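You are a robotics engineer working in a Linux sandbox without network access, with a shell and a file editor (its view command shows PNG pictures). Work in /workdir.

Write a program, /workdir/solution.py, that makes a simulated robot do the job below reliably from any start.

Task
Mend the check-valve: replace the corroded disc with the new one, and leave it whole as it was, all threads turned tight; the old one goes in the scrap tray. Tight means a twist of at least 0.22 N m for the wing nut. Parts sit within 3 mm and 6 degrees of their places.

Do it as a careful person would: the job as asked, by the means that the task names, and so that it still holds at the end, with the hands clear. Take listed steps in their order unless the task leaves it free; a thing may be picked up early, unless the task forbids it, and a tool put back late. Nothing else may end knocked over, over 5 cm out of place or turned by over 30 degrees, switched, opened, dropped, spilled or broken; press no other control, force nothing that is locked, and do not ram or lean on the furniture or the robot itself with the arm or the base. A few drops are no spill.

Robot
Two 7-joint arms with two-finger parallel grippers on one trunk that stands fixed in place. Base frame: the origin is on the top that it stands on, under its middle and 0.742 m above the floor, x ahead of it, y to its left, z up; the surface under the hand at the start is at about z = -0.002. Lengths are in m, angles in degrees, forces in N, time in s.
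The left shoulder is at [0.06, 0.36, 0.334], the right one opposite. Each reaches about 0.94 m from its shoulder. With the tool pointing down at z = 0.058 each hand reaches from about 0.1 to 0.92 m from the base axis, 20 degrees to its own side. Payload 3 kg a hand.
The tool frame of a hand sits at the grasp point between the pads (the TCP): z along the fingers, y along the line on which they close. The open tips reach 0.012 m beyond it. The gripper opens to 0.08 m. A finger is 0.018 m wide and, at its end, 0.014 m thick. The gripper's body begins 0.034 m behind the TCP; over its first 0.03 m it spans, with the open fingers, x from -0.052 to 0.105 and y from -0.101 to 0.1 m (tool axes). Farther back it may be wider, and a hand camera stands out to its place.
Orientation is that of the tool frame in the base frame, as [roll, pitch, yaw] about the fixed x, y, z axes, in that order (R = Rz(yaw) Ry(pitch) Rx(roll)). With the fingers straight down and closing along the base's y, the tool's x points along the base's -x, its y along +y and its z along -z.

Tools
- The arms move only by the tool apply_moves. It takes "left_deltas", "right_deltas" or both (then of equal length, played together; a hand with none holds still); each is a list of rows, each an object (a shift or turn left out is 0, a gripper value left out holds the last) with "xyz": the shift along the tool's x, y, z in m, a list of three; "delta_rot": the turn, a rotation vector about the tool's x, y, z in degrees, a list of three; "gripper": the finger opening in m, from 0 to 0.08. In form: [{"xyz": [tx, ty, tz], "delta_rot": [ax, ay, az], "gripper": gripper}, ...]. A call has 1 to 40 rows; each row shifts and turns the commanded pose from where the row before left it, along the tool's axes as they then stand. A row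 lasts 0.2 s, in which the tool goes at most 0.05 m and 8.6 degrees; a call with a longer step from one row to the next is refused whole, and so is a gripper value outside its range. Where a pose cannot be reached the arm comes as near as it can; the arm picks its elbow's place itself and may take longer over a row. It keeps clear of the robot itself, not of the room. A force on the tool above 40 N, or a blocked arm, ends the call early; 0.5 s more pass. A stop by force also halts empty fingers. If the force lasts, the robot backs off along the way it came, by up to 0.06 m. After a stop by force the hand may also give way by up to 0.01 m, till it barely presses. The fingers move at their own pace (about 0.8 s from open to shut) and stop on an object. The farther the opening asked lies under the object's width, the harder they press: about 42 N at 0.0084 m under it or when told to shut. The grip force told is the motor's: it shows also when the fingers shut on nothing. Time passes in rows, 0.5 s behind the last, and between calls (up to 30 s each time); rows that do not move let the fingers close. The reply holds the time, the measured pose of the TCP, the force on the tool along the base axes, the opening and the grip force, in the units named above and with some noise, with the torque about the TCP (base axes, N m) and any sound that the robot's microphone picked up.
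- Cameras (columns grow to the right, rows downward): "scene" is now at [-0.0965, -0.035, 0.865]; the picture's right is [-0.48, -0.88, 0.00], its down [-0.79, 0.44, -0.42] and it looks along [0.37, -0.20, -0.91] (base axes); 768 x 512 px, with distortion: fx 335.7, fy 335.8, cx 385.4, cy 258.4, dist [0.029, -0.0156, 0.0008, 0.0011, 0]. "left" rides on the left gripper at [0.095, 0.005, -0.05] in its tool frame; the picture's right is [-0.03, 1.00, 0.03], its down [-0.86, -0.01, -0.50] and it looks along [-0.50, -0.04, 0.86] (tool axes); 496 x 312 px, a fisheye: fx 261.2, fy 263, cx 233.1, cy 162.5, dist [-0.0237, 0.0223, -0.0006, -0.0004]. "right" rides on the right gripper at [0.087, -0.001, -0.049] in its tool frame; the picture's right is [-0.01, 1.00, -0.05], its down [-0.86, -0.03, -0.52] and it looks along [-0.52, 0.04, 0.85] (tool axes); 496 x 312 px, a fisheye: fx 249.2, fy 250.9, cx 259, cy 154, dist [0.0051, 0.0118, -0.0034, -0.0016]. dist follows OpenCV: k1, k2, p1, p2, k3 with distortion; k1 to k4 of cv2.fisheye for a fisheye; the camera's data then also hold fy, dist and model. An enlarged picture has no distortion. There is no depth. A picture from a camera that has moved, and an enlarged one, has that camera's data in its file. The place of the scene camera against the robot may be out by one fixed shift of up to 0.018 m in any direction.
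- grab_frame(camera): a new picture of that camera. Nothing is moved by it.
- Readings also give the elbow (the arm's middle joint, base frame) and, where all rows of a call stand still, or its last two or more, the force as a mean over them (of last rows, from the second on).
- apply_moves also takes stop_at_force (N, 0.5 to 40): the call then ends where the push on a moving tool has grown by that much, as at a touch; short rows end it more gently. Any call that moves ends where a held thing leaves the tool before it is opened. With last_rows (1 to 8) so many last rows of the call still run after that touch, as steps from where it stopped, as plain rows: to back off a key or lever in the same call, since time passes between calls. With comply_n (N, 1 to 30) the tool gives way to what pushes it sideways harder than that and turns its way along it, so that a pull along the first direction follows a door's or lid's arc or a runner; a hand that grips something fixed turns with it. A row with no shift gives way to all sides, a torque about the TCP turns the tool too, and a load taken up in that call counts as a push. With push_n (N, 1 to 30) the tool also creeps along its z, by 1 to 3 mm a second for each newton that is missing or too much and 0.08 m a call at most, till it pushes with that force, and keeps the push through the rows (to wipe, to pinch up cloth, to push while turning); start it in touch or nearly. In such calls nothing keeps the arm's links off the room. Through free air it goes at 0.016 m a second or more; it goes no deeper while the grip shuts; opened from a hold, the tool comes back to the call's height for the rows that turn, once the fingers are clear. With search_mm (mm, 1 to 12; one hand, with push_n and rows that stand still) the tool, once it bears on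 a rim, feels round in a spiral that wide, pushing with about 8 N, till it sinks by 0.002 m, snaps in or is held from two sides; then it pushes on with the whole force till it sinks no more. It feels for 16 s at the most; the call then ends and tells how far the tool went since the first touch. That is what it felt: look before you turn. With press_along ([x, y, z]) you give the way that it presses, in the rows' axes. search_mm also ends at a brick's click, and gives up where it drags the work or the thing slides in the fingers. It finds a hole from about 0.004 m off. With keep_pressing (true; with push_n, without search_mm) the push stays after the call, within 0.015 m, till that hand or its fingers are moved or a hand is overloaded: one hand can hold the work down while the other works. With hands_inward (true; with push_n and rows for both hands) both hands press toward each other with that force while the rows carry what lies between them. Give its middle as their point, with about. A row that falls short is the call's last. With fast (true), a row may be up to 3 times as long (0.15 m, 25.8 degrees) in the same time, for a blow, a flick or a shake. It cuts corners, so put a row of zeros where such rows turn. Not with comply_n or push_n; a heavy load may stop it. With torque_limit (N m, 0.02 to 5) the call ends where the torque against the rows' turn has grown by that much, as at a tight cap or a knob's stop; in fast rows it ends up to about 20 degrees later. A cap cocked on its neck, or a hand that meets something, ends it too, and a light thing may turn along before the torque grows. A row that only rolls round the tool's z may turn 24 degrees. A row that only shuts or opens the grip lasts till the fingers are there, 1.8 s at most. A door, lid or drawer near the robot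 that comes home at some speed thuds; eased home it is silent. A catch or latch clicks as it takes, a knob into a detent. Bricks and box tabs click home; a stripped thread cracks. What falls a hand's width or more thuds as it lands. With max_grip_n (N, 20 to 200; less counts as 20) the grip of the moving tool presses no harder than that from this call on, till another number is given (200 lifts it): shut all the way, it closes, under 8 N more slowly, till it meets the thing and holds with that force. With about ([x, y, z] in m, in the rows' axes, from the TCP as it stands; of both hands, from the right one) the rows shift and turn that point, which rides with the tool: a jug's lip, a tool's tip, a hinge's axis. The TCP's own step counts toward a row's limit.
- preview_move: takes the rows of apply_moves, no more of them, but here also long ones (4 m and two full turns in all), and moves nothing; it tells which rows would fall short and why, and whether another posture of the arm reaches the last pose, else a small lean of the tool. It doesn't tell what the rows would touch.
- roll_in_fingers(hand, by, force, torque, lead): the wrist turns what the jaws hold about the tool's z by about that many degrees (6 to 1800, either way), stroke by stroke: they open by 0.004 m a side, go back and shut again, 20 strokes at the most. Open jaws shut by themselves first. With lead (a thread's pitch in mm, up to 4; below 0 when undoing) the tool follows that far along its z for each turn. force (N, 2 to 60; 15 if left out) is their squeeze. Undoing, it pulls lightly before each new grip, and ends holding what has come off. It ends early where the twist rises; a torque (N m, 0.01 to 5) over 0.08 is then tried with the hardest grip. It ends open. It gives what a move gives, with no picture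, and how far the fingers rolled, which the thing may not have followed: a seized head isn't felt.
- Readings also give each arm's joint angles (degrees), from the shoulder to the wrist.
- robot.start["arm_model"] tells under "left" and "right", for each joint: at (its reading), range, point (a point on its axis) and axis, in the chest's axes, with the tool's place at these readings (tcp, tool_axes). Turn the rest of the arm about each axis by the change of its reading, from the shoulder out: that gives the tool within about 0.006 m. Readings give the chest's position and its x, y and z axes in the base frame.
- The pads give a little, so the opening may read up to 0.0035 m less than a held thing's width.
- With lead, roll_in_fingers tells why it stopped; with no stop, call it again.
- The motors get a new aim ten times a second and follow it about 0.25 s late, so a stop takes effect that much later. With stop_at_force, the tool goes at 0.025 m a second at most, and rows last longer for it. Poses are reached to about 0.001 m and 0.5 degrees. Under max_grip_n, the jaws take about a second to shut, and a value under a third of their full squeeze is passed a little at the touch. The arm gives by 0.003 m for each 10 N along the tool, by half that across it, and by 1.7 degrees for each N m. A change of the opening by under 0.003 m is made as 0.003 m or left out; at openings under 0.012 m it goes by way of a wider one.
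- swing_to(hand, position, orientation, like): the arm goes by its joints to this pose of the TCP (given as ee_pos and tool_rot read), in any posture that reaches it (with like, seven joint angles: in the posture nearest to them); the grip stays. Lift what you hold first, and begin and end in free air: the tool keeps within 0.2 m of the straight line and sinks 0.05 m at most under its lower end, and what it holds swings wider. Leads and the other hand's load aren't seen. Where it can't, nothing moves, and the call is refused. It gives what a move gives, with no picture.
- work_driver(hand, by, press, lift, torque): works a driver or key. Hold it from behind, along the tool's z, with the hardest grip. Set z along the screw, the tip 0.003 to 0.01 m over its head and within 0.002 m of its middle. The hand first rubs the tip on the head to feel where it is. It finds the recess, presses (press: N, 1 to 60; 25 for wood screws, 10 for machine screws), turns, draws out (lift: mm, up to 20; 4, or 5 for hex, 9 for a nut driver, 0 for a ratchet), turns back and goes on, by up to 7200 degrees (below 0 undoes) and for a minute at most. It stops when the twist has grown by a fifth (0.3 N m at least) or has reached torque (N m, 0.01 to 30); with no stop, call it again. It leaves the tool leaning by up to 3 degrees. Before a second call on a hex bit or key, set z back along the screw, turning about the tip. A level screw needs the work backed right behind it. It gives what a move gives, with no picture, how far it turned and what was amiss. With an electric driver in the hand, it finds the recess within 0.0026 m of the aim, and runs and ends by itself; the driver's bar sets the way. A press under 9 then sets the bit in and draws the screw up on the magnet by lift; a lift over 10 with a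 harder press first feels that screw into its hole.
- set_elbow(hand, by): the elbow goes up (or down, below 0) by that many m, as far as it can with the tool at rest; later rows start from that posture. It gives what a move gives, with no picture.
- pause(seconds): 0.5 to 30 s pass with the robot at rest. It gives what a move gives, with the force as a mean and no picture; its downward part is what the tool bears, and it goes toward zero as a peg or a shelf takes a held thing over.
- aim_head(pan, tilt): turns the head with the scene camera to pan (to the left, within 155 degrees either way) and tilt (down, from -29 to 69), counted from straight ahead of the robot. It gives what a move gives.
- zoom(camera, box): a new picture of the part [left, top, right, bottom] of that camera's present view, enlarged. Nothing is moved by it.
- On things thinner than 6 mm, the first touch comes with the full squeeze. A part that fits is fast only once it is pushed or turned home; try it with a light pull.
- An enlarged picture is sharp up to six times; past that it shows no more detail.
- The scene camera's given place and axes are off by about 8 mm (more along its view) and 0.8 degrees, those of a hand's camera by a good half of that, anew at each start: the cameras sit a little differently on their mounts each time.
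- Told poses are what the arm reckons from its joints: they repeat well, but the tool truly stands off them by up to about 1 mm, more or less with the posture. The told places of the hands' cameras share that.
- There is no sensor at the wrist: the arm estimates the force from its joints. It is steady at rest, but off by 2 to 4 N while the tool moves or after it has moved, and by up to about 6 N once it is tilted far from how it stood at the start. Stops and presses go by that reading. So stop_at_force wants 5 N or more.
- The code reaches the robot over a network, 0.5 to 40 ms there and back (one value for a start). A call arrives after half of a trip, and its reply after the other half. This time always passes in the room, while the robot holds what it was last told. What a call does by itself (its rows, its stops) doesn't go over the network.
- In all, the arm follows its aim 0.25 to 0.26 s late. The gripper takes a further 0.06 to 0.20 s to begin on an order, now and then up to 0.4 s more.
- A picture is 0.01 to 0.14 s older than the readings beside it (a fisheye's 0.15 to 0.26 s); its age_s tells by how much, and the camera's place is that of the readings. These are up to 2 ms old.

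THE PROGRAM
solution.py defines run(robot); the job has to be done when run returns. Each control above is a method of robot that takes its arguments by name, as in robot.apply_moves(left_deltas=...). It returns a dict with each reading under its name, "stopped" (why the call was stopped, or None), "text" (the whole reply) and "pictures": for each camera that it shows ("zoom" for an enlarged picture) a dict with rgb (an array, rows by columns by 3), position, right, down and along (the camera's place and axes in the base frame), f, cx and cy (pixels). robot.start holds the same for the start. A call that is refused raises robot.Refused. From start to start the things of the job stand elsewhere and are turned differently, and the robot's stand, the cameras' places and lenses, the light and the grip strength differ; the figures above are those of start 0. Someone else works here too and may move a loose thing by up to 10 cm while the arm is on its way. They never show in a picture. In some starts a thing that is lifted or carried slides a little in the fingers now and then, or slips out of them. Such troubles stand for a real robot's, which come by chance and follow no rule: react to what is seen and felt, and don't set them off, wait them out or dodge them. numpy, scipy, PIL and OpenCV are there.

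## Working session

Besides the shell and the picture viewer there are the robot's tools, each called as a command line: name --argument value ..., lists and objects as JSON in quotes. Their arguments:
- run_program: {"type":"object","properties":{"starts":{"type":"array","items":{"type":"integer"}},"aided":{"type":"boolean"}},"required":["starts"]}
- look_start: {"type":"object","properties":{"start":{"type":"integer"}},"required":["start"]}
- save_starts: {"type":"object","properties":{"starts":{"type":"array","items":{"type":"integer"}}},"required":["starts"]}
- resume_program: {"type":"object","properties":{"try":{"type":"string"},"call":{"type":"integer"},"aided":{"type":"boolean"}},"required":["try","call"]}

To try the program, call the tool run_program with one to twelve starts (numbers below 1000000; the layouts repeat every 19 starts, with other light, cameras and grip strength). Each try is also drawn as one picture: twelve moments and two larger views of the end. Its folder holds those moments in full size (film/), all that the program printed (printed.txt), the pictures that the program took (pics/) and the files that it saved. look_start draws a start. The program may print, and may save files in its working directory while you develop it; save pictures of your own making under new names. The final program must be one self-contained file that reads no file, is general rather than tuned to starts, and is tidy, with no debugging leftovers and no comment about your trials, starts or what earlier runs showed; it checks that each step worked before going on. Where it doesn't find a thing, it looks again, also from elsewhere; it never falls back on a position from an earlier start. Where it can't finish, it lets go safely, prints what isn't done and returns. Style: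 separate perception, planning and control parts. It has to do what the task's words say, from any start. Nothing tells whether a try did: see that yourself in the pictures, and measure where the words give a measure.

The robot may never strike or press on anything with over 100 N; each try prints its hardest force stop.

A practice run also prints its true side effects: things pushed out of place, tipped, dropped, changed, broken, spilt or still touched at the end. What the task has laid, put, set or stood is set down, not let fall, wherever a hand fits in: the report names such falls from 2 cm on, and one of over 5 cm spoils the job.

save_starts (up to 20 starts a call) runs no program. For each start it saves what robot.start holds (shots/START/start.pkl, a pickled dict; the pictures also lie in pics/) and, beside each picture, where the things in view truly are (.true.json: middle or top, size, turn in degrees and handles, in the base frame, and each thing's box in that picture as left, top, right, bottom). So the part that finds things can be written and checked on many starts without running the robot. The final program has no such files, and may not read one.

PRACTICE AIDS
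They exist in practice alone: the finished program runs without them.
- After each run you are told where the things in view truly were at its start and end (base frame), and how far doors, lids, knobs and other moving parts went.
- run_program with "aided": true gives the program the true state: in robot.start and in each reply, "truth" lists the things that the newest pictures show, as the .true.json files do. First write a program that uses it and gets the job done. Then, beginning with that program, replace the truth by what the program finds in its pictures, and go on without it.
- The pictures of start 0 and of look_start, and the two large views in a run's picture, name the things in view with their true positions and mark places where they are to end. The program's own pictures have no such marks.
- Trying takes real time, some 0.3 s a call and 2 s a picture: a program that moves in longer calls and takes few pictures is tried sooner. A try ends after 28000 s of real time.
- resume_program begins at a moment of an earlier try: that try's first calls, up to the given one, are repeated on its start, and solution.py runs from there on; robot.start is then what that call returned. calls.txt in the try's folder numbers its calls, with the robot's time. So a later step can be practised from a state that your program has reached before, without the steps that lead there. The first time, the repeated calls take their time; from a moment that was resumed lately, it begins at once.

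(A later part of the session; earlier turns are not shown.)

```bash
cd /workdir && cat src/e_planning.py
```

```text
from d_finding import *
# ---------------------------------------------------------------------------
# Planning: reach, clearance, routes, viewpoints and grasps
# ---------------------------------------------------------------------------

SHUT, AJAR, WIDE = 0.0, 0.03, 0.08
LOW, HIGH = 0.1, 0.36
BERTH, LIFT = 15 * MM, 3 * MM
CAMERA_SLANT = 30
NEAR_SIGHTS = [(0.19, 30), (0.2, 0), (0.22, 45)]
FAR_SIGHTS = [(0.33, 0), (0.33, 30)]

# gap: kept by the hand's body; wary: of unknown things too; bent, stretched: shoulder to wrist
Leeway = namedtuple("Leeway", "gap wary bent stretched")
LEEWAYS = [Leeway(12 * MM, True, 0.23, 0.69), Leeway(5 * MM, True, 0.213, 0.703),
           Leeway(5 * MM, False, 0.213, 0.703), Leeway(1 * MM, False, 0.18, 0.714)]
# hold: the part's pose in the tool's frame
Load = namedtuple("Load", "part hold")
Grasp = namedtuple("Grasp", "tool opening")


def leeways_for(part):
    """Standing a part up takes all the lean that the hand can have near the bench."""
    return LEEWAYS if part.upright else LEEWAYS[1:]


def down(yaw, lean=0.0):
    """Tool axes with the fingers down, x towards yaw, and the camera's side raised by lean."""
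    return (turn([0, 0, yaw]) @ turn([180, 0, 0]) @ turn([0, lean, 0])).R


def line(start, goal, step=0.04):
    count = int(max(np.linalg.norm(goal.p - start.p) / step, np.linalg.norm(start.rotvec_to(goal)) / 8.4)) + 1
    return [start.towards(goal, (i + 1) / count) for i in range(count)]


def path(corners, step=0.045):
    return [pose for start, goal in zip(corners, corners[1:]) for pose in line(start, goal, step)]


def roll(start, angle, step=23.0):
    count = int(abs(angle) / step) + 1
    return [start @ turn(angle * (i + 1) / count * Z) for i in range(count)]


class Reach:
    """An arm's kinematics with its elbow up. The spin is the last joint's turn about the tool's z."""

    def __init__(self, model, chest):
        points, axes, z = chest(model["point"]), np.array(model["axis"]), np.array(model["tool_axes"][2])
        self.shoulder, elbow, wrist = points[[1, 3, 4]]
        self.upper, self.fore = np.linalg.norm(elbow - self.shoulder), np.linalg.norm(wrist - elbow)
        self.swing_sense = np.sign(axes[0][2])
        self.crook = abs(wrap(angle_between(axes[4], wrist - elbow), 180))
        hand = chest(model["tcp"]) - wrist
        self.length, self.offset = hand @ z, np.linalg.norm(np.cross(hand, z))
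        spins = np.sign(axes[6] @ z) * np.array(model["range"][6])
        self.middle_spin, self.most_spin = spins.mean(), np.ptp(spins) / 2

    def posture(self, tool):
        """The elbow, the wrist, and the way from the wrist out to the tool's axis."""
        z = tool.R[:, 2]
        forearm = unit((tool.p - self.length * z - self.shoulder) * [1, 1, 0])
        outward = unit(forearm - (forearm @ z) * z)
        for _ in range(4):
            out = unit(forearm - (forearm @ z) * z + max(0.3 - forearm @ outward, 0) * outward)
            wrist = tool.p - self.length * z - self.offset * out
            span, along = np.linalg.norm(wrist - self.shoulder), unit(wrist - self.shoulder)
            up = unit(Z - along[2] * along)
            near = np.clip((self.upper ** 2 - self.fore ** 2 + span ** 2) / (2 * span), -self.upper, self.upper)
            rise = np.sqrt(self.upper ** 2 - near ** 2)
            dip = np.arctan2(rise, span - near) + np.radians(self.crook)
            forearm = np.cos(dip) * along - np.sin(dip) * up
        return self.shoulder + near * along + rise * up, wrist, out

    def spin(self, tool):
        """The spin, counted from the middle of its range."""
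        return wrap(-heading(-self.posture(tool)[2] @ tool.R) - self.middle_spin)

    def reaches(self, tool, leeway):
        elbow, wrist, out = self.posture(tool)
        outward = unit((wrist - self.shoulder) * [1, 1, 0])
        nearest = wrist if wrist[2] > self.shoulder[2] else [*wrist[:2], self.shoulder[2]]
        return (np.linalg.norm(nearest - self.shoulder) > leeway.bent
                and np.linalg.norm(wrist - self.shoulder) < leeway.stretched
                and out @ unit(wrist - elbow) > -0.05 and abs(out @ np.cross(Z, outward)) < 0.6
                and abs(self.spin(tool)) < self.most_spin - 12)

    def raised(self, tool, height):
        """The tool at that height, drawn in as far as the arm's length asks."""
        longest = max(np.linalg.norm(self.posture(tool)[1] - self.shoulder) + 3 * MM, LEEWAYS[0].stretched)
        tool = tool.shifted((height - tool.p[2]) * Z)
        while np.linalg.norm(self.posture(tool)[1] - self.shoulder) > longest:
            tool = tool.shifted(5 * MM * unit((self.shoulder - tool.p) * [1, 1, 0]))
        return tool

    def arc(self, start, goal):
        """Poses round the shoulder from start to goal, with the spin kept within its range."""
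        spins = [self.spin(start), self.spin(goal)]
        first, last = (pose @ turn(-spin * Z) for pose, spin in zip((start, goal), spins))
        ends = np.array([[heading(pose.p - self.shoulder), flat_distance(pose.p, self.shoulder), pose.p[2], spin]
                         for pose, spin in zip((start, goal), spins)])

        def at(share):
            bearing, radius, z, spin = ends[0] + share * (ends[1] - ends[0])
            place = standing([*self.shoulder[:2], z], bearing)(radius * X)
            return Pose(place, (first.towards(last, share) @ turn(spin * Z)).R)

        marks = [at(share) for share in np.linspace(0, 1, 5)]
        count = int(4 * max(max(np.linalg.norm(b.p - a.p) / 0.04, np.linalg.norm(a.rotvec_to(b)) / 8)
                            for a, b in zip(marks, marks[1:]))) + 1
        return [at((i + 1) / count) for i in range(count)]


class Planner:
    """Chooses poses and routes for one arm."""

    def __init__(self, world, reach):
        self.world, self.reach = world, reach
        self.own = [t for t in world.stands if t.shape is SHOULDER and flat_distance(t.pose.p, reach.shoulder) < 0.1]
        self.berth = BERTH

    def bulk(self, tool):
        return [Thing(PALM, tool), Thing(WRIST, Pose(self.reach.posture(tool)[1]))]

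    def clear(self, things, gap, wary, without=()):
        for thing in things:
            points = thing.placed(thing.shape.points)
            low = self.world.map.clearance(points) if wary and self.world.map else thing.foot - self.world.table
            if low < gap or any(thing.touches(other, gap) for other in self.world.things(*without, *self.own)):
                return False
        return True

    def allows(self, tool, opening, leeway, finger_gap=0.3 * MM, without=()):
        """Whether the arm reaches the pose and the hand has room there."""
        if not self.reach.reaches(tool, leeway):
            return False
        return (self.clear(self.bulk(tool), leeway.gap, leeway.wary, without)
                and self.clear(fingers(tool, opening), finger_gap, leeway.wary, without))

    def passes(self, tool, opening, load, gap, wary):
        things = whole_hand(tool, opening) + ([load.part.at(tool @ load.hold)] if load else [])
        return self.clear(things, gap, wary, self.world.stands + ([load.part] if load else []))

    def above(self, tool, opening, load=None):
        """The lowest pose straight above the given one that is in free air."""
        for rise in np.arange(0.025, 0.15, 0.005):
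            if self.passes(tool.shifted(rise * Z), opening, load, 12 * MM, False):
                break
        return tool.shifted(rise * Z)

    def route(self, start, goal, opening, load=None):
        """Up, across at the lowest clear height, and down."""
        lowest = self.world.table + LOW * (flat_distance(start.p, goal.p) > 0.02)
        for height in np.arange(max(start.p[2], goal.p[2], lowest), 1.0, 0.02):
            over_start, over_goal = (self.reach.raised(pose, height) for pose in (start, goal))
            across = [over_start, *map(self.off_stands, self.reach.arc(over_start, over_goal)[:-1]), over_goal]
            if height > HIGH or all(self.passes(tool, opening, load, 10 * MM, True) for tool in path(across, 0.015)):
                corners = [start, over_start, *across, over_goal, goal]
                corners = [start, *map(self.off_stands, path(corners)[:-1]), goal]
                return path(corners)

    def off_stands(self, tool):
        """The pose moved aside from the robot's own parts until hand and wrist give them a berth."""
        for stand in self.world.stands:
            while stand not in self.own and any(thing.touches(stand, self.berth) for thing in self.bulk(tool)):
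                tool = tool.shifted(5 * MM * unit((tool.p - stand.pose.p) * [1, 1, 0]))
        return tool

    def viewpoints(self, camera, point, sights):
        """Tool poses that aim the camera at the point; a sight is a distance and a slant from straight down."""
        eye = camera.mount @ camera.error
        aims = [(down(yaw, CAMERA_SLANT - slant), eye(distance * Z))
                for distance, slant in sights for yaw in range(0, 360, 15)]
        poses = [Pose(point - axes @ aim, axes) for axes, aim in aims]
        return [tool for tool in poses if self.allows(tool, AJAR, LEEWAYS[0]._replace(gap=0.025), 0.02)]

    def lookouts(self, camera, place, radius, count):
        """Viewpoints that between them show the most of the bench within radius of the place."""
        cells = place + np.vstack([ring(share * radius, 0.01, corners=16) for share in np.linspace(0.15, 1, 6)])
        sights = []
        for point, sight in itertools.product(place + ring(radius / 2, 0, corners=4), FAR_SIGHTS):
            for tool in self.viewpoints(camera, point, [sight]):
                eye, blinds = tool @ camera.mount, self.world.things() + fingers(tool, AJAR)
                hidden = np.any([thing.hides(cells, eye.p) for thing in blinds], axis=0)
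                sights.append((tool, eye.p, ~hidden & (unit(cells - eye.p) @ eye.R[:, 2] > 0.82)))
        need = np.ones(len(cells))
        for _ in range(count):
            if sights:
                tool, eye, seen = max(sights, key=lambda sight: sight[2] @ need)
                need[seen] *= 0.1
                sights = [sight for sight in sights if np.linalg.norm(sight[1] - eye) > 0.08]
                yield tool

    def grasps(self, part):
        """Grasps that hold an upright part by its round middle, the plainest first."""
        place, outward = part.pose(part.grip), heading(part.pose.p - self.reach.shoulder)
        if part.kind is WING_NUT:
            poses = [Pose(place, down(part.pose.yaw + yaw)) for yaw in (0, 180)]
        else:
            poses = [Pose(place, down(part.pose.yaw + yaw)) for yaw in range(0, 360, 15)]
            poses += [Pose(place, down(outward + yaw + aside, lean))
                      for yaw in (0, 180) for aside in (0, -20, 20) for lean in (-12, 12, 22, 30, 36, 42)]
        poses.sort(key=lambda tool: 8 * (180 - tool.tilt) + abs(self.reach.spin(tool)))
        return [Grasp(tool, part.opening) for tool in poses if part.upright]

    def stroke(self, nut, way):
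        """The grasp and the angle of a stroke that ends a quarter turn past the middle spin; way 1 tightens."""
        grasp = min(self.grasps(nut), key=lambda grasp: abs(way * self.reach.spin(grasp.tool) + 60))
        return grasp, way * 90 - self.reach.spin(grasp.tool)

    def can_turn(self, nut, leeway):
        grasp, angle = self.stroke(nut, 1)
        return all(self.allows(tool, nut.opening, leeway, without=[nut])
                   for tool in roll(grasp.tool @ turn(angle * Z), -180))

    def placing(self, part, hold, opening, targets, leeway):
        """The first of the target poses to which the tool can bring the part that it holds so."""
        for target in targets:
            if self.allows(target.shifted(LIFT * Z) @ hold.inverse(), opening, leeway, without=[part]):
                return target
        return None

    def admits(self, part, grasp, leeway):
        """Whether the hand can come straight down to the grasp."""
        tool, opening = grasp
        way = (thing for rise in range(0, 70, 10) for thing in whole_hand(tool.shifted(rise * MM * Z), opening))
        return self.allows(tool, opening, leeway, without=[part]) and self.clear(way, 0, False, self.world.stands)

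    def transfer(self, part, grasps, targets, leeway):
        """The first of the grasps with which the part can be both taken and brought to one of the targets."""
        return first(grasp for grasp in grasps if self.admits(part, grasp, leeway)
                     and self.placing(part, grasp.tool.inverse() @ part.pose, grasp.opening, targets, leeway))


def between_pads(part, hold, depths=(-6 * MM, FINGER_TIP), half_width=9 * MM):
    """The middle and the width of what lies between the pads of a part so posed in the tool's frame."""
    x, y, z = part.at(hold).placed(part.shape.points).T
    y = y[(np.abs(x) < half_width) & (z > depths[0]) & (z < depths[1])]
    return ((y.min() + y.max()) / 2, np.ptp(y)) if len(y) else (0.0, 0.0)


def settled_hold(part, tool, width):
    """The part's pose in the tool's frame once the pads, now width apart, have turned and centred it."""
    holds = [tool.turned(yaw * Z).inverse() @ part.pose for yaw in sorted(range(-48, 49, 3), key=abs)]
    hold = min(holds, key=lambda hold: max(abs(between_pads(part, hold)[1] - width), 3 * MM))
    return hold.shifted(-between_pads(part, hold)[0] * Y)


def pinch(part, tool, play):
    """The grasp at about that pose with that play on each side, or None where the pads would find no hold."""
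    hold = tool.inverse() @ part.pose
    middle, widest = between_pads(part, hold, (-6 * MM, FINGER_TIP + 1 * MM), 11 * MM)
    held, inner = between_pads(part, hold)[1], between_pads(part, hold, (-6 * MM, FINGER_TIP - 4 * MM))[1]
    tool = tool @ Pose(middle * Y)
    if inner < 4 * MM or held - inner > 3 * MM or widest + 2 * play > WIDE:
        return None
    if any(finger.touches(part, 0) for finger in fingers(tool, widest + 1 * MM)):
        return None
    return Grasp(tool, max(widest + 2 * play, 13 * MM))


def righted(part, rest):
    """The part's pose with its tilt brought down to rest, standing on the origin's level."""
    axis = part.pose.R[:, 0] if part.pose.tilt > 170 else unit(np.cross(Z, part.pose.R[:, 2]))
    pose = Pose(R=part.pose.R).turned(min(rest - part.pose.tilt, 0) * axis)
    return pose.shifted(-part.at(pose).foot * Z)


def makeshift_grasps(part, rest):
    """Grasps for a part that has fallen over or is hemmed in, with which it can be set down at the tilt rest."""
    top, floor = heading(part.pose.R[:, 2 if 30 < part.pose.tilt < 150 else 0]), part.foot + 1 * MM
    barely, amply = (righted(part, share * rest) @ part.pose.inverse() for share in (1, 0.6))
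    ranked = []
    leans = (-32, -27, -20, -10, 0, 15, 30, 40, 47, 54)
    for yaw, lean, bank in itertools.product(range(0, 360, 15), leans, range(-36, 37, 12)):
        axes = down(top + yaw, lean) @ turn(bank * X).R
        tips = min(finger.foot for finger in fingers(Pose(R=axes), part.opening))
        closing = np.abs(axes[:, 1] @ part.pose.R)
        skew = angle_between(closing, closing * ([1, 1, 0] if part.shape is DISC else closing == closing.max()))
        for (rank, handle), rise, play in itertools.product(enumerate(part.kind.handles), (0, 4, 10, 20), (7, 3)):
            place = part.placed(handle * MM)
            tool = Pose([*place[:2], max(place[2], floor - tips) + rise * MM], axes)
            if Thing(PALM, barely @ tool).foot > -LIFT:
                cost = 4 * skew + abs(lean) + abs(bank) + 30 * rank + 5 * rise - 4 * play
                ranked.append((cost + 30 * (Thing(PALM, amply @ tool).foot < 0), tool, play * MM))
    return filter(None, (pinch(part, tool, play) for _, tool, play in sorted(ranked, key=lambda entry: entry[0])))


def most_varied(poses, count, present):
    """That many of the poses, each as unlike those before it as can be."""
    def unlike(a, b):
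        return np.linalg.norm(a.rotvec_to(b)) + 2 * abs(a.tilt - b.tilt) + 500 * abs(a.p[2] - b.p[2])

    chosen = [present]
    for _ in range(min(count, len(poses))):
        chosen.append(max(poses, key=lambda pose: min(unlike(pose, other) for other in chosen)))
    return chosen[1:]


def with_turns(poses, step):
    """Each of the poses at every turn about the vertical, the smallest turns first."""
    return [pose.turned(yaw * Z) for pose in poses for yaw in sorted(range(-180, 180, step), key=abs)]


def seat_targets(world, part):
    if part.kind is VALVE_BONNET:
        return [part.seat]
    return with_turns([standing(part.seat.p, part.pose.yaw)], 15)


def tray_targets(world, part):
    tray = world.tray
    room = np.maximum(tray.shape.corners.max(0) - 0.046, 0)
    places = sorted(block((0, -room[0], room[0]), (0, -room[1], room[1]), [TRAY_FLOOR]), key=np.linalg.norm)
    return with_turns([standing(tray.placed(place), part.pose.yaw) for place in places], 15)


def free_spots(world, part):
    """Spots for a part that is laid aside: near by, with room all round, and handy for both arms."""
    cells = world.map.cells
    room = np.min([world.map.room] + [thing.distance(cells) for thing in world.things(part)], axis=0) - part.radius
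    headroom = np.min([thing.distance(cells) for thing in world.things() if thing.radius > 0.2], axis=0)
    spans = np.array([np.linalg.norm(cells - t.pose.p, axis=1) for t in world.stands if t.shape is ARM_BASE])
    cost = np.linalg.norm(cells - part.pose.p, axis=1) + 0.3 * (room < 0.025)
    cost += 0.2 * np.any((spans < 0.35) | (spans > 0.75), axis=0)
    cost -= 2 * (np.minimum(room, 0.07) + np.minimum(headroom, 0.18))
    spots = []
    for cell in cells[room > 8 * MM][np.argsort(cost[room > 8 * MM])]:
        if len(spots) < 25 and all(flat_distance(cell, spot) > 0.035 for spot in spots):
            spots.append(cell)
    return spots


def bench_targets(world, part, most_tilt=180):
    """Poses on free spots: upright, else so tilted that the part falls onto its foot, else on its flank or as now."""
    rests = [*np.linspace(0, part.kind.topple, 7), part.kind.flank, 180]
    rests, spots = np.unique(np.minimum(rests, min(part.pose.tilt, most_tilt))), free_spots(world, part)
    return with_turns([righted(part, rest).shifted(spot) for rest in rests for spot in spots], 45)
```

```bash
cd /workdir && cat src/f_control.py
```

```text
from e_planning import *
# ---------------------------------------------------------------------------
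# Control: one arm with its hand and camera
# ---------------------------------------------------------------------------

MOST_ROWS = 40
PARK_BEARING = {"left": 0, "right": -115}
PARK_RADIUS = {"left": 0.45, "right": 0.54}


class Mishap(Exception):
    """A step went wrong; another try may mend it."""


class NoGrasp(Mishap):
    """No hand can take the part as it lies."""


class Arm:
    def __init__(self, robot, side, planner):
        self.robot, self.side, self.planner, self.reply = robot, side, planner, robot.start
        self.bias = np.zeros(3)
        self.aim = self.pose
        self.camera = Camera(robot.start["pictures"][side], self.pose)
        self.load = None

    def reading(self, name):
        return np.array(self.reply[f"{self.side}_{name}"])

    @property
    def pose(self):
        axes = Rotation.from_euler("xyz", self.reading("tool_rot"), degrees=True).as_matrix()
        return Pose(self.reading("ee_pos") + self.bias, axes)

    @property
    def eye(self):
        return self.pose @ self.camera.mount

    @property
    def width(self):
        return float(self.reading("gripper_width"))

    @property
    def grips(self):
        return self.reading("grip_force") > 5 and self.width > 2 * MM

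    def play(self, steps, opening=None, **options):
        """Runs steps, each a tool pose or a finger opening, one to a row. Gives why it was stopped, or None."""
        rows = []
        for step in steps:
            if isinstance(step, Pose):
                rows.append({"xyz": self.aim.inverse()(step.p).round(6).tolist(),
                             "delta_rot": self.aim.rotvec_to(step).round(4).tolist()})
                self.aim = step
            else:
                rows.append({"gripper": float(step)})
        if opening is not None:
            rows[0]["gripper"] = float(opening)
        for first in range(0, len(rows), MOST_ROWS):
            self.reply = self.robot.apply_moves(**{f"{self.side}_deltas": rows[first:first + MOST_ROWS]}, **options)
            if self.reply["stopped"]:
                self.aim = self.pose
                break
        self.track_load()
        return self.reply["stopped"]

    def track_load(self):
        if self.load:
            part = self.load.part
            part.pose = self.pose @ self.load.hold
            if self.width < 2 * MM:
                part.lost, self.load = True, None
                raise Mishap(f"the {part.name} left the fingers")

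    def move(self, steps, opening=None, **options):
        """Like play, for steps that nothing should stop."""
        stopped = self.play(steps, opening, **options)
        if stopped:
            raise Mishap(f"the {self.side} arm was stopped: {stopped}")

    def arrive(self, steps, opening=None, **options):
        """Runs steps that end in free air, comes to rest there, and checks that the arm has kept up."""
        goal = steps[-1]
        self.move(steps + [goal] * 2, opening, **options)
        if not self.pose.near(goal, 1.5 * MM, 1):
            self.aim = self.pose
        if not self.pose.near(goal, 8 * MM, 4):
            raise Mishap(f"the {self.side} arm fell short of its goal")

    def travel(self, goal, opening=None):
        """Goes through free air to the goal; after a route that failed, the next gives the other arm more room."""
        self.raise_elbow()
        route = self.planner.route(self.aim, goal, max(self.width, opening or 0), self.load)
        try:
            self.arrive(route, opening)
        finally:
            self.planner.berth = min(self.planner.berth + BERTH, 0.08) if "meet" in self.reply["text"] else BERTH

    def raise_elbow(self):
        sag = self.planner.reach.posture(self.pose)[0][2] - self.reading("elbow")[2]
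        if sag > 0.03:
            self.reply = self.robot.set_elbow(hand=self.side, by=float(sag))

    def lower(self, goal, slack):
        """Goes down until something is touched, at most slack below the goal."""
        near, lowest = goal.shifted(3 * MM * Z), goal.shifted(-slack * Z)
        steps = [goal.shifted((self.aim.p[2] - goal.p[2]) * Z)]
        steps += line(steps[0], near, 3 * MM) + line(near, lowest, 1 * MM)
        while self.play(steps, stop_at_force=6) and self.pose.p[2] > near.p[2]:
            if self.pose.p[2] > steps[0].p[2] - 1 * MM:
                break
            steps = line(self.aim, lowest, 1 * MM)

    def feel_in(self):
        """Feels round with a light push until the load sinks in or is held from two sides."""
        self.play([self.aim] * 2, push_n=10, search_mm=4, press_along=(-Z @ self.aim.R).round(4).tolist())
        self.aim = self.pose

    def tug(self):
        """Pulls lightly upward; tells whether what the fingers hold came along."""
        level = self.pose.p[2]
        self.move([self.aim.shifted((level + 4 * MM - self.aim.p[2]) * Z)])
        return self.pose.p[2] > level + 2 * MM

    def rise(self):
        """Goes straight up into free air, unless the hand is high over everything."""
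        if self.aim.p[2] < self.planner.world.table + 2 * LOW:
            self.arrive(line(self.aim, self.planner.above(self.aim, self.width, self.load), 10 * MM))

    def release(self):
        """Opens the fingers and takes them out of the way."""
        self.load = None
        if self.reading("grip_force") > 5:
            self.move([np.clip(self.width + 16 * MM, AJAR, WIDE), self.aim])
        self.rise()

    def swing(self, bearing, radius=0.45):
        """Swings high over the bench to a plain posture that points to the bearing."""
        reach = self.planner.reach
        place = standing([*reach.shoulder[:2], HIGH + 0.04], bearing)(radius * X)
        self.reply = self.robot.swing_to(
            hand=self.side, position=place.tolist(), orientation=[180, 0, float(wrap(bearing + 180))],
            like=[float(reach.swing_sense * bearing), -20, 0, 130, 0, 70, 0])
        self.aim = self.pose

    def park(self):
        self.travel(self.planner.reach.raised(self.pose, HIGH + 0.02))
        self.swing(PARK_BEARING[self.side], PARK_RADIUS[self.side])

    def look(self, point, radius):
        """An enlarged picture of a ball round the point."""
        box = self.camera.box_round(point, radius, self.pose)
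        picture = self.robot.zoom(camera=self.side, box=box)["pictures"]["zoom"]
        view = View(picture, self.camera, fingers(self.pose, self.width))
        view.told = view.told.shifted(self.bias)
        return view
```

```bash
cd /workdir && cat src/g_job.py
```

```text
from f_control import *
# ---------------------------------------------------------------------------
# The job
# ---------------------------------------------------------------------------

TRIES = 12
MOST_STROKES = 18
ON, OFF = 1, -1
BRISK, STEADY, SLOW = 23, 12, 7
TIGHT = 0.6
EVERYTHING = 1.0


class Job:
    def __init__(self, robot):
        self.robot = robot
        chest = Pose(robot.start["chest position"], np.transpose(robot.start["chest axes"]))
        reaches = {side: Reach(robot.start["arm_model"][side], chest) for side in ("left", "right")}
        self.world = World([standing(reach.shoulder * [1, 1, 0], PARK_BEARING[side])
                            for side, reach in reaches.items()])
        self.arm, self.idle = (Arm(robot, side, Planner(self.world, reach)) for side, reach in reaches.items())
        self.nuts, self.bonnet, self.old, self.new = [], None, None, None
        self.misses = []

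    # Looking

    def find_valve(self):
        arm, scene = self.arm, self.robot.start["pictures"]["scene"]
        places = valve_places(View(scene, Camera(scene))) + [np.array([0.35, y, 0]) for y in (-0.25, 0, 0.25)]
        for place in places:
            poses = arm.planner.viewpoints(arm.camera, place, [(0.45, 20)])
            if not poses:
                continue
            arm.travel(max(poses, key=lambda tool: tool.R[1, 0]), AJAR)
            view = arm.look(place, EVERYTHING)
            for seen in valve_places(view) + [place]:
                valve = match_valve(arm.look(seen, 0.18), CLOSED_VALVE, seen, range(-180, 0, 6))
                if valve:
                    return valve.at(standing(valve.pose.p, valve.pose.yaw)), view
        raise Mishap("the valve is not to be seen")

    def look_round(self, point, radius, sights, count):
        """Close pictures of a ball round the point from many sides, and wide ones from the farther places."""
        arm = self.arm
        poses = arm.planner.viewpoints(arm.camera, point, sights)
        close, wide = [], []
        for pose in sorted(most_varied(poses, count, arm.pose), key=arm.planner.reach.spin):
            arm.travel(pose, AJAR)
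            close.append(arm.look(point, radius))
            if np.linalg.norm(close[-1].pose.p - point) > 0.3:
                wide.append(arm.look(point, EVERYTHING))
        return close, wide

    def look_over(self, place, radius):
        """Yields sets of wide pictures of the bench round the place, from ever other sides and farther out."""
        place = np.array([*place[:2], self.world.table])
        for arm, reach in ((self.arm, radius), (self.arm, 0.4), (self.idle, 0.3)):
            views = []
            for pose in sorted(arm.planner.lookouts(arm.camera, place, reach, 3), key=arm.planner.reach.spin):
                self.use(arm)
                arm.travel(pose, AJAR)
                views.append(arm.look(arm.eye(Z), EVERYTHING))
            if len(views) > 1:
                yield views

    def survey(self):
        """Finds the valve, the leaflet behind it, the tray, the new disc and the free parts of the bench."""
        world = self.world
        self.idle.park()
        world.valve, overview = self.find_valve()
        world.leaflet = find_leaflet([overview], world.valve)
        close, wide = self.look_round(world.valve.middle, 0.125, NEAR_SIGHTS + FAR_SIGHTS, 6)
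        valve = calibrate(close, world.valve, 0.04)
        if not valve:
            raise Mishap("the pictures of the valve do not agree")
        world.valve = valve = Thing(BODY, valve.pose, valve.size)
        wide.append(overview)
        world.leaflet = find_leaflet(wide, valve)
        self.nuts = [Part("wing nut", WING_NUT, valve, [x, 0, NUT_SEAT]) for x in (-STUD_X, STUD_X)]
        self.bonnet = Part("bonnet", VALVE_BONNET, valve, [0, 0, BONNET_SEAT])
        self.old = Part("corroded disc", OLD_DISC, valve, [0, 0, DISC_SEAT])
        self.new = Part("new disc", NEW_DISC, valve, [0, 0, DISC_SEAT])
        self.new.lost = True
        world.parts = self.nuts + [self.bonnet, self.old, self.new]
        for views in self.look_over(valve.pose.p, 0.3):
            world.tray = world.tray or find_tray(views + wide, world)
            if world.tray and self.spot(self.new, sightings(views + wide, self.new, world)):
                world.map = BenchMap(views + wide + close, world)
                return
            wide = views
        raise Mishap("the scrap tray or the new disc is not to be seen")

    def spot(self, part, places):
        """Looks closely at the first few of the places; tells whether the part was found."""
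        others = self.world.things(part)
        for place in places[:4]:
            close, _ = self.look_round(place, 1.7 * part.radius, NEAR_SIGHTS + FAR_SIGHTS, 3)
            match, share = match_anyhow(close, part, place, others) if close else (None, 0)
            if close and share > enough_support(match, part):
                part.found_at(match.pose)
                return True
        return False

    def search(self, part):
        """Finds a part that is lost."""
        if part.lost and not self.spot(part, landings(part, self.world)):
            for views in self.look_over(part.pose.p, 0.15):
                if self.spot(part, sightings(views, part, self.world)):
                    return
            raise Mishap(f"the {part.name} is not to be seen")

    def change_arms(self):
        self.arm.park()
        self.arm, self.idle = self.idle, self.arm
        self.arm.swing(heading(self.world.valve.pose.p - self.arm.planner.reach.shoulder))

    def use(self, arm):
        """Makes this the arm at work, and fits its camera and its reckoning to the valve the first time."""
        if arm is not self.arm:
            self.change_arms()
        if not arm.camera.calibrated:
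            known = self.world.valve
            shapes = [CLOSED_VALVE, BODY] if self.bonnet.seated else [BODY, CLOSED_VALVE]
            close, _ = self.look_round(known.middle, 0.125, NEAR_SIGHTS + FAR_SIGHTS, 5)
            valve = first(calibrate(close, Thing(shape, known.pose, known.size), 0) for shape in shapes)
            if not valve:
                self.change_arms()
                raise Mishap("the pictures of the valve do not agree")
            arm.bias = arm.bias + known.pose.p - valve.pose.p

    def measure(self, part):
        """Takes the part's exact pose from a close picture, and gives that picture."""
        view, others = self.arm.look(part.middle, part.radius + 15 * MM), self.world.things(part)
        match, share = match_on_stud([view], part, others) if part.on_stud else match_part(view, part, others, 20 * MM)
        part.lost = share < enough_support(match, part)
        if part.lost:
            raise Mishap(f"the {part.name} is not where it was")
        part.pose = match.pose
        return view

    def measure_hold(self):
        """Sees how the load sits in the fingers; tells whether it has shifted there."""
        arm, part = self.arm, self.arm.load.part
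        view = arm.look(part.middle, part.radius + 10 * MM)
        match, share = match_held(view, part, arm.pose, self.world.things(part))
        if share < enough_support(match, part):
            return False
        shift = np.abs(match.placed(part.shape.corners) - part.placed(part.shape.corners)).max()
        arm.load, part.pose = Load(part, arm.pose.inverse() @ match.pose), match.pose
        return shift > 1.5 * MM

    # Handling

    def choose(self, plan, part):
        """Sets to work the arm for which plan(planner, leeway) gives a grasp with the most leeway."""
        for leeway, arm in itertools.product(leeways_for(part), (self.arm, self.idle)):
            grasp = plan(arm.planner, leeway)
            if grasp:
                self.use(arm)
                return grasp
        raise NoGrasp(f"neither hand has room or reach for the {part.name}")

    @contextlib.contextmanager
    def trying(self, tool):
        """Notes the grasp as a miss, not to be chosen again, unless what is done within goes well."""
        self.misses.append(tool)
        yield
        self.misses.pop()

    def approach(self, part, plan):
        """Brings a hand over the part and gives the tool's pose for the planned grasp, set right by a look."""
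        for _ in range(TRIES):
            (tool, opening), before = self.choose(plan, part), part.pose
            with self.trying(tool):
                self.arm.travel(self.arm.planner.above(tool, opening), opening)
                hidden = self.world.valve.hides(part.placed(part.shape.points), self.arm.eye.p)
                if part.foot > self.world.table + 15 * MM or hidden.mean() < 0.6:
                    self.measure(part)
            if part.on_stud or part.pose.near(before, 4 * MM, 8):
                return part.pose @ before.inverse() @ tool
        raise Mishap(f"the {part.name} does not keep still")

    def pick(self, part, targets, makeshift=None):
        """Takes the part up with a plain or a makeshift grasp that will also do for one of targets(world, part)."""
        def plan(planner, leeway):
            grasps = (makeshift or planner.grasps)(part)
            untried = (grasp for grasp in grasps if not any(grasp.tool.near(tool, 6 * MM, 20) for tool in self.misses))
            return planner.transfer(part, untried, targets(self.world, part), leeway)

        tool = self.approach(part, plan)
        arm = self.arm
        over = tool.shifted((arm.aim.p[2] - tool.p[2]) * Z)
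        with self.trying(tool):
            stopped = arm.play(line(arm.aim, over) + line(over, tool, 5 * MM) + [tool], stop_at_force=10)
            if not stopped or arm.pose.near(tool, 3 * MM, 3):
                arm.move([SHUT, arm.aim])
            if not arm.grips or not makeshift and abs(arm.width - part.width) > 4 * MM:
                raise Mishap(f"the fingers missed the {part.name}")
        self.take_up(part)

    def take_up(self, part):
        arm = self.arm
        arm.load = Load(part, settled_hold(part, arm.pose, arm.width))
        arm.rise()
        self.measure_hold()

    def stand_up(self, part):
        """Moves a part that lies awkwardly to a free spot, as near to upright as any grasp allows."""
        for rest in (part.kind.topple, part.kind.flank, 180):
            with contextlib.suppress(NoGrasp):
                self.pick(part, functools.partial(bench_targets, most_tilt=rest),
                          functools.partial(makeshift_grasps, rest=rest))
                return self.lay_aside(rest)
        raise NoGrasp(f"neither hand can take the {part.name} where it lies")

    def fetch(self, part, targets):
        """Finds and picks the part, if need be after standing it up."""
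        self.search(part)
        try:
            self.pick(part, targets)
        except NoGrasp:
            self.stand_up(part)
            self.pick(part, targets)

    def place_for_load(self, targets):
        arm, (part, hold) = self.arm, self.arm.load
        opening = min(arm.width + 16 * MM, WIDE)
        target = first(arm.planner.placing(part, hold, opening, targets, leeway) for leeway in leeways_for(part))
        if not target:
            raise Mishap(f"there is no room to set the {part.name} down")
        return target

    def preview(self, target, radius):
        """Carries the load high over the target and gives a picture of the place."""
        arm = self.arm
        tool = target @ arm.load.hold.inverse()
        arm.travel(arm.planner.off_stands(arm.planner.reach.raised(tool, tool.p[2] + 0.085)))
        return arm.look(target.p, radius)

    def set_down(self, targets, slack):
        """Carries the load to the first target that will do and lowers it until it touches within slack of it."""
        arm, part = self.arm, self.arm.load.part
        for _ in range(TRIES):
            target = self.place_for_load(targets)
            arm.travel(arm.planner.above(target @ arm.load.hold.inverse(), arm.width, arm.load))
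            if not self.measure_hold():
                break
        goal = target @ arm.load.hold.inverse()
        arm.lower(goal, 2 * slack)
        onto_seat = flat_distance(target.p, part.seat.p) < 1 * MM
        if onto_seat and (part.kind is WING_NUT or arm.pose.p[2] > goal.p[2] + slack):
            arm.feel_in()
        if arm.pose.p[2] > goal.p[2] + slack:
            raise Mishap(f"the {part.name} met something on its way down")
        return target

    def let_go(self, target):
        """Leaves the load at the target, sees that it stays there, and gives the picture."""
        part = self.arm.load.part
        if target.tilt < part.kind.flank - 5:
            part.pose = standing(target.p * [1, 1, 0] + part.at(target).foot * Z, target.yaw)
        self.arm.release()
        return self.measure(part)

    def lay_aside(self, most_tilt=180):
        """Stands the load on a spot of the bench that is seen to be free."""
        world, part = self.world, self.arm.load.part
        for _ in range(3):
            targets = bench_targets(world, part, most_tilt)
            target = self.place_for_load(targets)
            spot, radius = np.array([*target.p[:2], world.table]), part.radius + 20 * MM
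            if vacant(self.preview(target, radius), spot, radius, world.things()):
                break
            world.map.take(spot)
        self.let_go(self.set_down(targets, 12 * MM))

    def free_hand(self):
        if self.arm.load:
            self.arm.rise()
            self.measure_hold()
            self.lay_aside()
        else:
            self.arm.release()

    # Turning nuts

    def approach_stud(self, nut, way):
        self.approach(nut, lambda planner, leeway: planner.can_turn(nut, leeway) and planner.stroke(nut, way)[0])

    def stroke(self, nut, way, pace, **options):
        """Takes a new grip on a nut on its stud and turns it. Gives why it was stopped, or None."""
        arm, spin = self.arm, self.arm.planner.reach.spin
        (grasp, _), angle = arm.planner.stroke(nut, way)
        over, start = grasp.shifted(25 * MM * Z), grasp.shifted(-way * MM * Z)
        back = spin(grasp) - spin(arm.aim)
        raised = over @ turn(-back * Z)
        arm.move([nut.opening] + line(arm.aim, raised) + [raised] + roll(raised, back) + [over]
                 + line(over, grasp, 13 * MM) + [grasp, SHUT])
        if abs(arm.width - nut.width) > 4 * MM:
            raise Mishap("the fingers missed a wing nut")
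        stopped = arm.play([start] + roll(start, angle, pace), **options)
        turned = spin(arm.pose) - spin(start)
        nut.thread_to(nut.over_seat - turned / 360 * PITCH, nut.pose.yaw - turned)
        return stopped

    def unscrew(self, nut):
        """Ends with the nut in the hand. Breaking it loose turns it in the fingers, so it is looked at again."""
        self.approach_stud(nut, OFF)
        for count in range(MOST_STROKES):
            stopped = self.stroke(nut, OFF, BRISK if count else STEADY)
            hold = self.arm.pose.inverse() @ nut.pose
            if not stopped and self.arm.tug():
                nut.pose = self.arm.pose @ hold
                return self.take_up(nut)
            if stopped or count == 0:
                self.arm.release()
                self.approach_stud(nut, OFF)
        raise Mishap("a wing nut does not come off")

    def start_thread(self, nut):
        """Sets the nut on its stud and turns it; it is let go only once a tug shows that the thread holds it."""
        self.fetch(nut, seat_targets)
        arm, spin = self.arm, self.arm.planner.reach.spin
        targets = [seat.shifted(THREAD_LENGTH * MM * Z) for seat in seat_targets(self.world, nut)]
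        for _ in range(3):
            self.set_down(sorted(targets, key=lambda target: spin(target @ arm.load.hold.inverse())), 4 * MM)
            if arm.pose.tilt < 172:
                break
            turns = roll(standing(nut.pose.p, 0), spin(arm.pose) - 90, 8)
            pressed = Pose(-nut.pose.p - 2.5 * MM * Z) @ arm.pose
            arm.play([axis @ pressed for axis in turns], torque_limit=TIGHT)
            if not arm.tug():
                nut.thread_to(nut.pose.p[2] - nut.seat.p[2], nut.pose.yaw)
                return arm.release()
            arm.rise()
        raise Mishap("a wing nut does not catch its thread")

    # The steps

    def take_off(self, nut):
        self.search(nut)
        if nut.on_stud:
            self.unscrew(nut)
            self.lay_aside()
        self.put_aside(nut)

    def put_aside(self, part):
        self.search(part)
        if not part.upright or part.touches(self.world.valve, 0.02):
            self.fetch(part, bench_targets)
            self.lay_aside()

    def scrap(self, disc):
        world = self.world
        if not disc.seated:
            world.tray = first(find_tray(views, world) for views in self.look_over(world.tray.pose.p, 0.2)) or world.tray
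        self.fetch(disc, tray_targets)
        view = self.preview(self.place_for_load(tray_targets(world, disc)), EVERYTHING)
        if support([view], world.tray, world.things(world.tray), 3 * MM) < GOOD_SUPPORT:
            world.tray = find_tray([view], world) or world.tray
        view = self.let_go(self.set_down(tray_targets(world, disc), 8 * MM))
        if surrounded(view, view.silhouette([disc]), "brass") < 0.5:
            raise Mishap("the corroded disc is not in the tray")

    def put_in(self, part):
        self.fetch(part, seat_targets)
        self.let_go(self.set_down(seat_targets(self.world, part), 2.5 * MM))
        if not part.seated:
            raise Mishap(f"the {part.name} does not sit in its place")

    def screw_on(self, nut):
        """Starts the nut on its stud and runs it down until it is nearly home."""
        self.search(nut)
        if not nut.on_stud:
            self.start_thread(nut)
        self.approach_stud(nut, ON)
        while nut.over_seat > 0.6 * PITCH:
            if self.stroke(nut, ON, BRISK if nut.over_seat > 1.5 * PITCH else SLOW, torque_limit=TIGHT):
                break
        self.arm.release()
        self.measure(nut)
        if nut.over_seat > THREAD_LENGTH * MM / 2:
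            self.take_off(nut)
            raise Mishap("a wing nut does not run down its thread")

    def tighten(self, nut):
        self.search(nut)
        self.approach_stud(nut, ON)
        stopped = first(self.stroke(nut, ON, SLOW, torque_limit=TIGHT) for _ in range(8)) or ""
        self.arm.release()
        self.measure(nut)
        if "torque" not in stopped or not nut.seated:
            raise Mishap("a wing nut does not get tight")

    def steps(self):
        return [("find the things", self.survey),
                ("take the first nut off", lambda: self.take_off(self.nuts[0])),
                ("take the second nut off", lambda: self.take_off(self.nuts[1])),
                ("lift the bonnet off", lambda: self.put_aside(self.bonnet)),
                ("put the corroded disc in the scrap tray", lambda: self.scrap(self.old)),
                ("put the new disc in", lambda: self.put_in(self.new)),
                ("put the bonnet on", lambda: self.put_in(self.bonnet)),
                ("screw the first nut on", lambda: self.screw_on(self.nuts[0])),
                ("screw the second nut on", lambda: self.screw_on(self.nuts[1])),
                ("tighten both nuts in turn", lambda: [self.tighten(nut) for nut in self.nuts[::-1] * 2])]

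    def attempt(self, step):
        """Runs the step until it works, freeing the hand before each new try. Gives what went wrong, or None."""
        trouble = None
        for _ in range(TRIES):
            try:
                if trouble:
                    self.free_hand()
                step()
                return None
            except (Mishap, self.robot.Refused) as error:
                trouble = error
        return trouble

    def withdraw(self):
        self.free_hand()
        self.arm.park()


def run(robot):
    job = Job(robot)
    steps = job.steps()
    for index, (_, step) in enumerate(steps):
        trouble = job.attempt(step)
        if trouble:
            print(f"Stopped because {trouble}. Not done: {'; '.join(what for what, _ in steps[index:])}.")
            break
    else:
        print("The valve has its new disc and is closed tight; the corroded disc is in the scrap tray.")
    if job.attempt(job.withdraw):
        print("Not done: moving the hand clear.")
```

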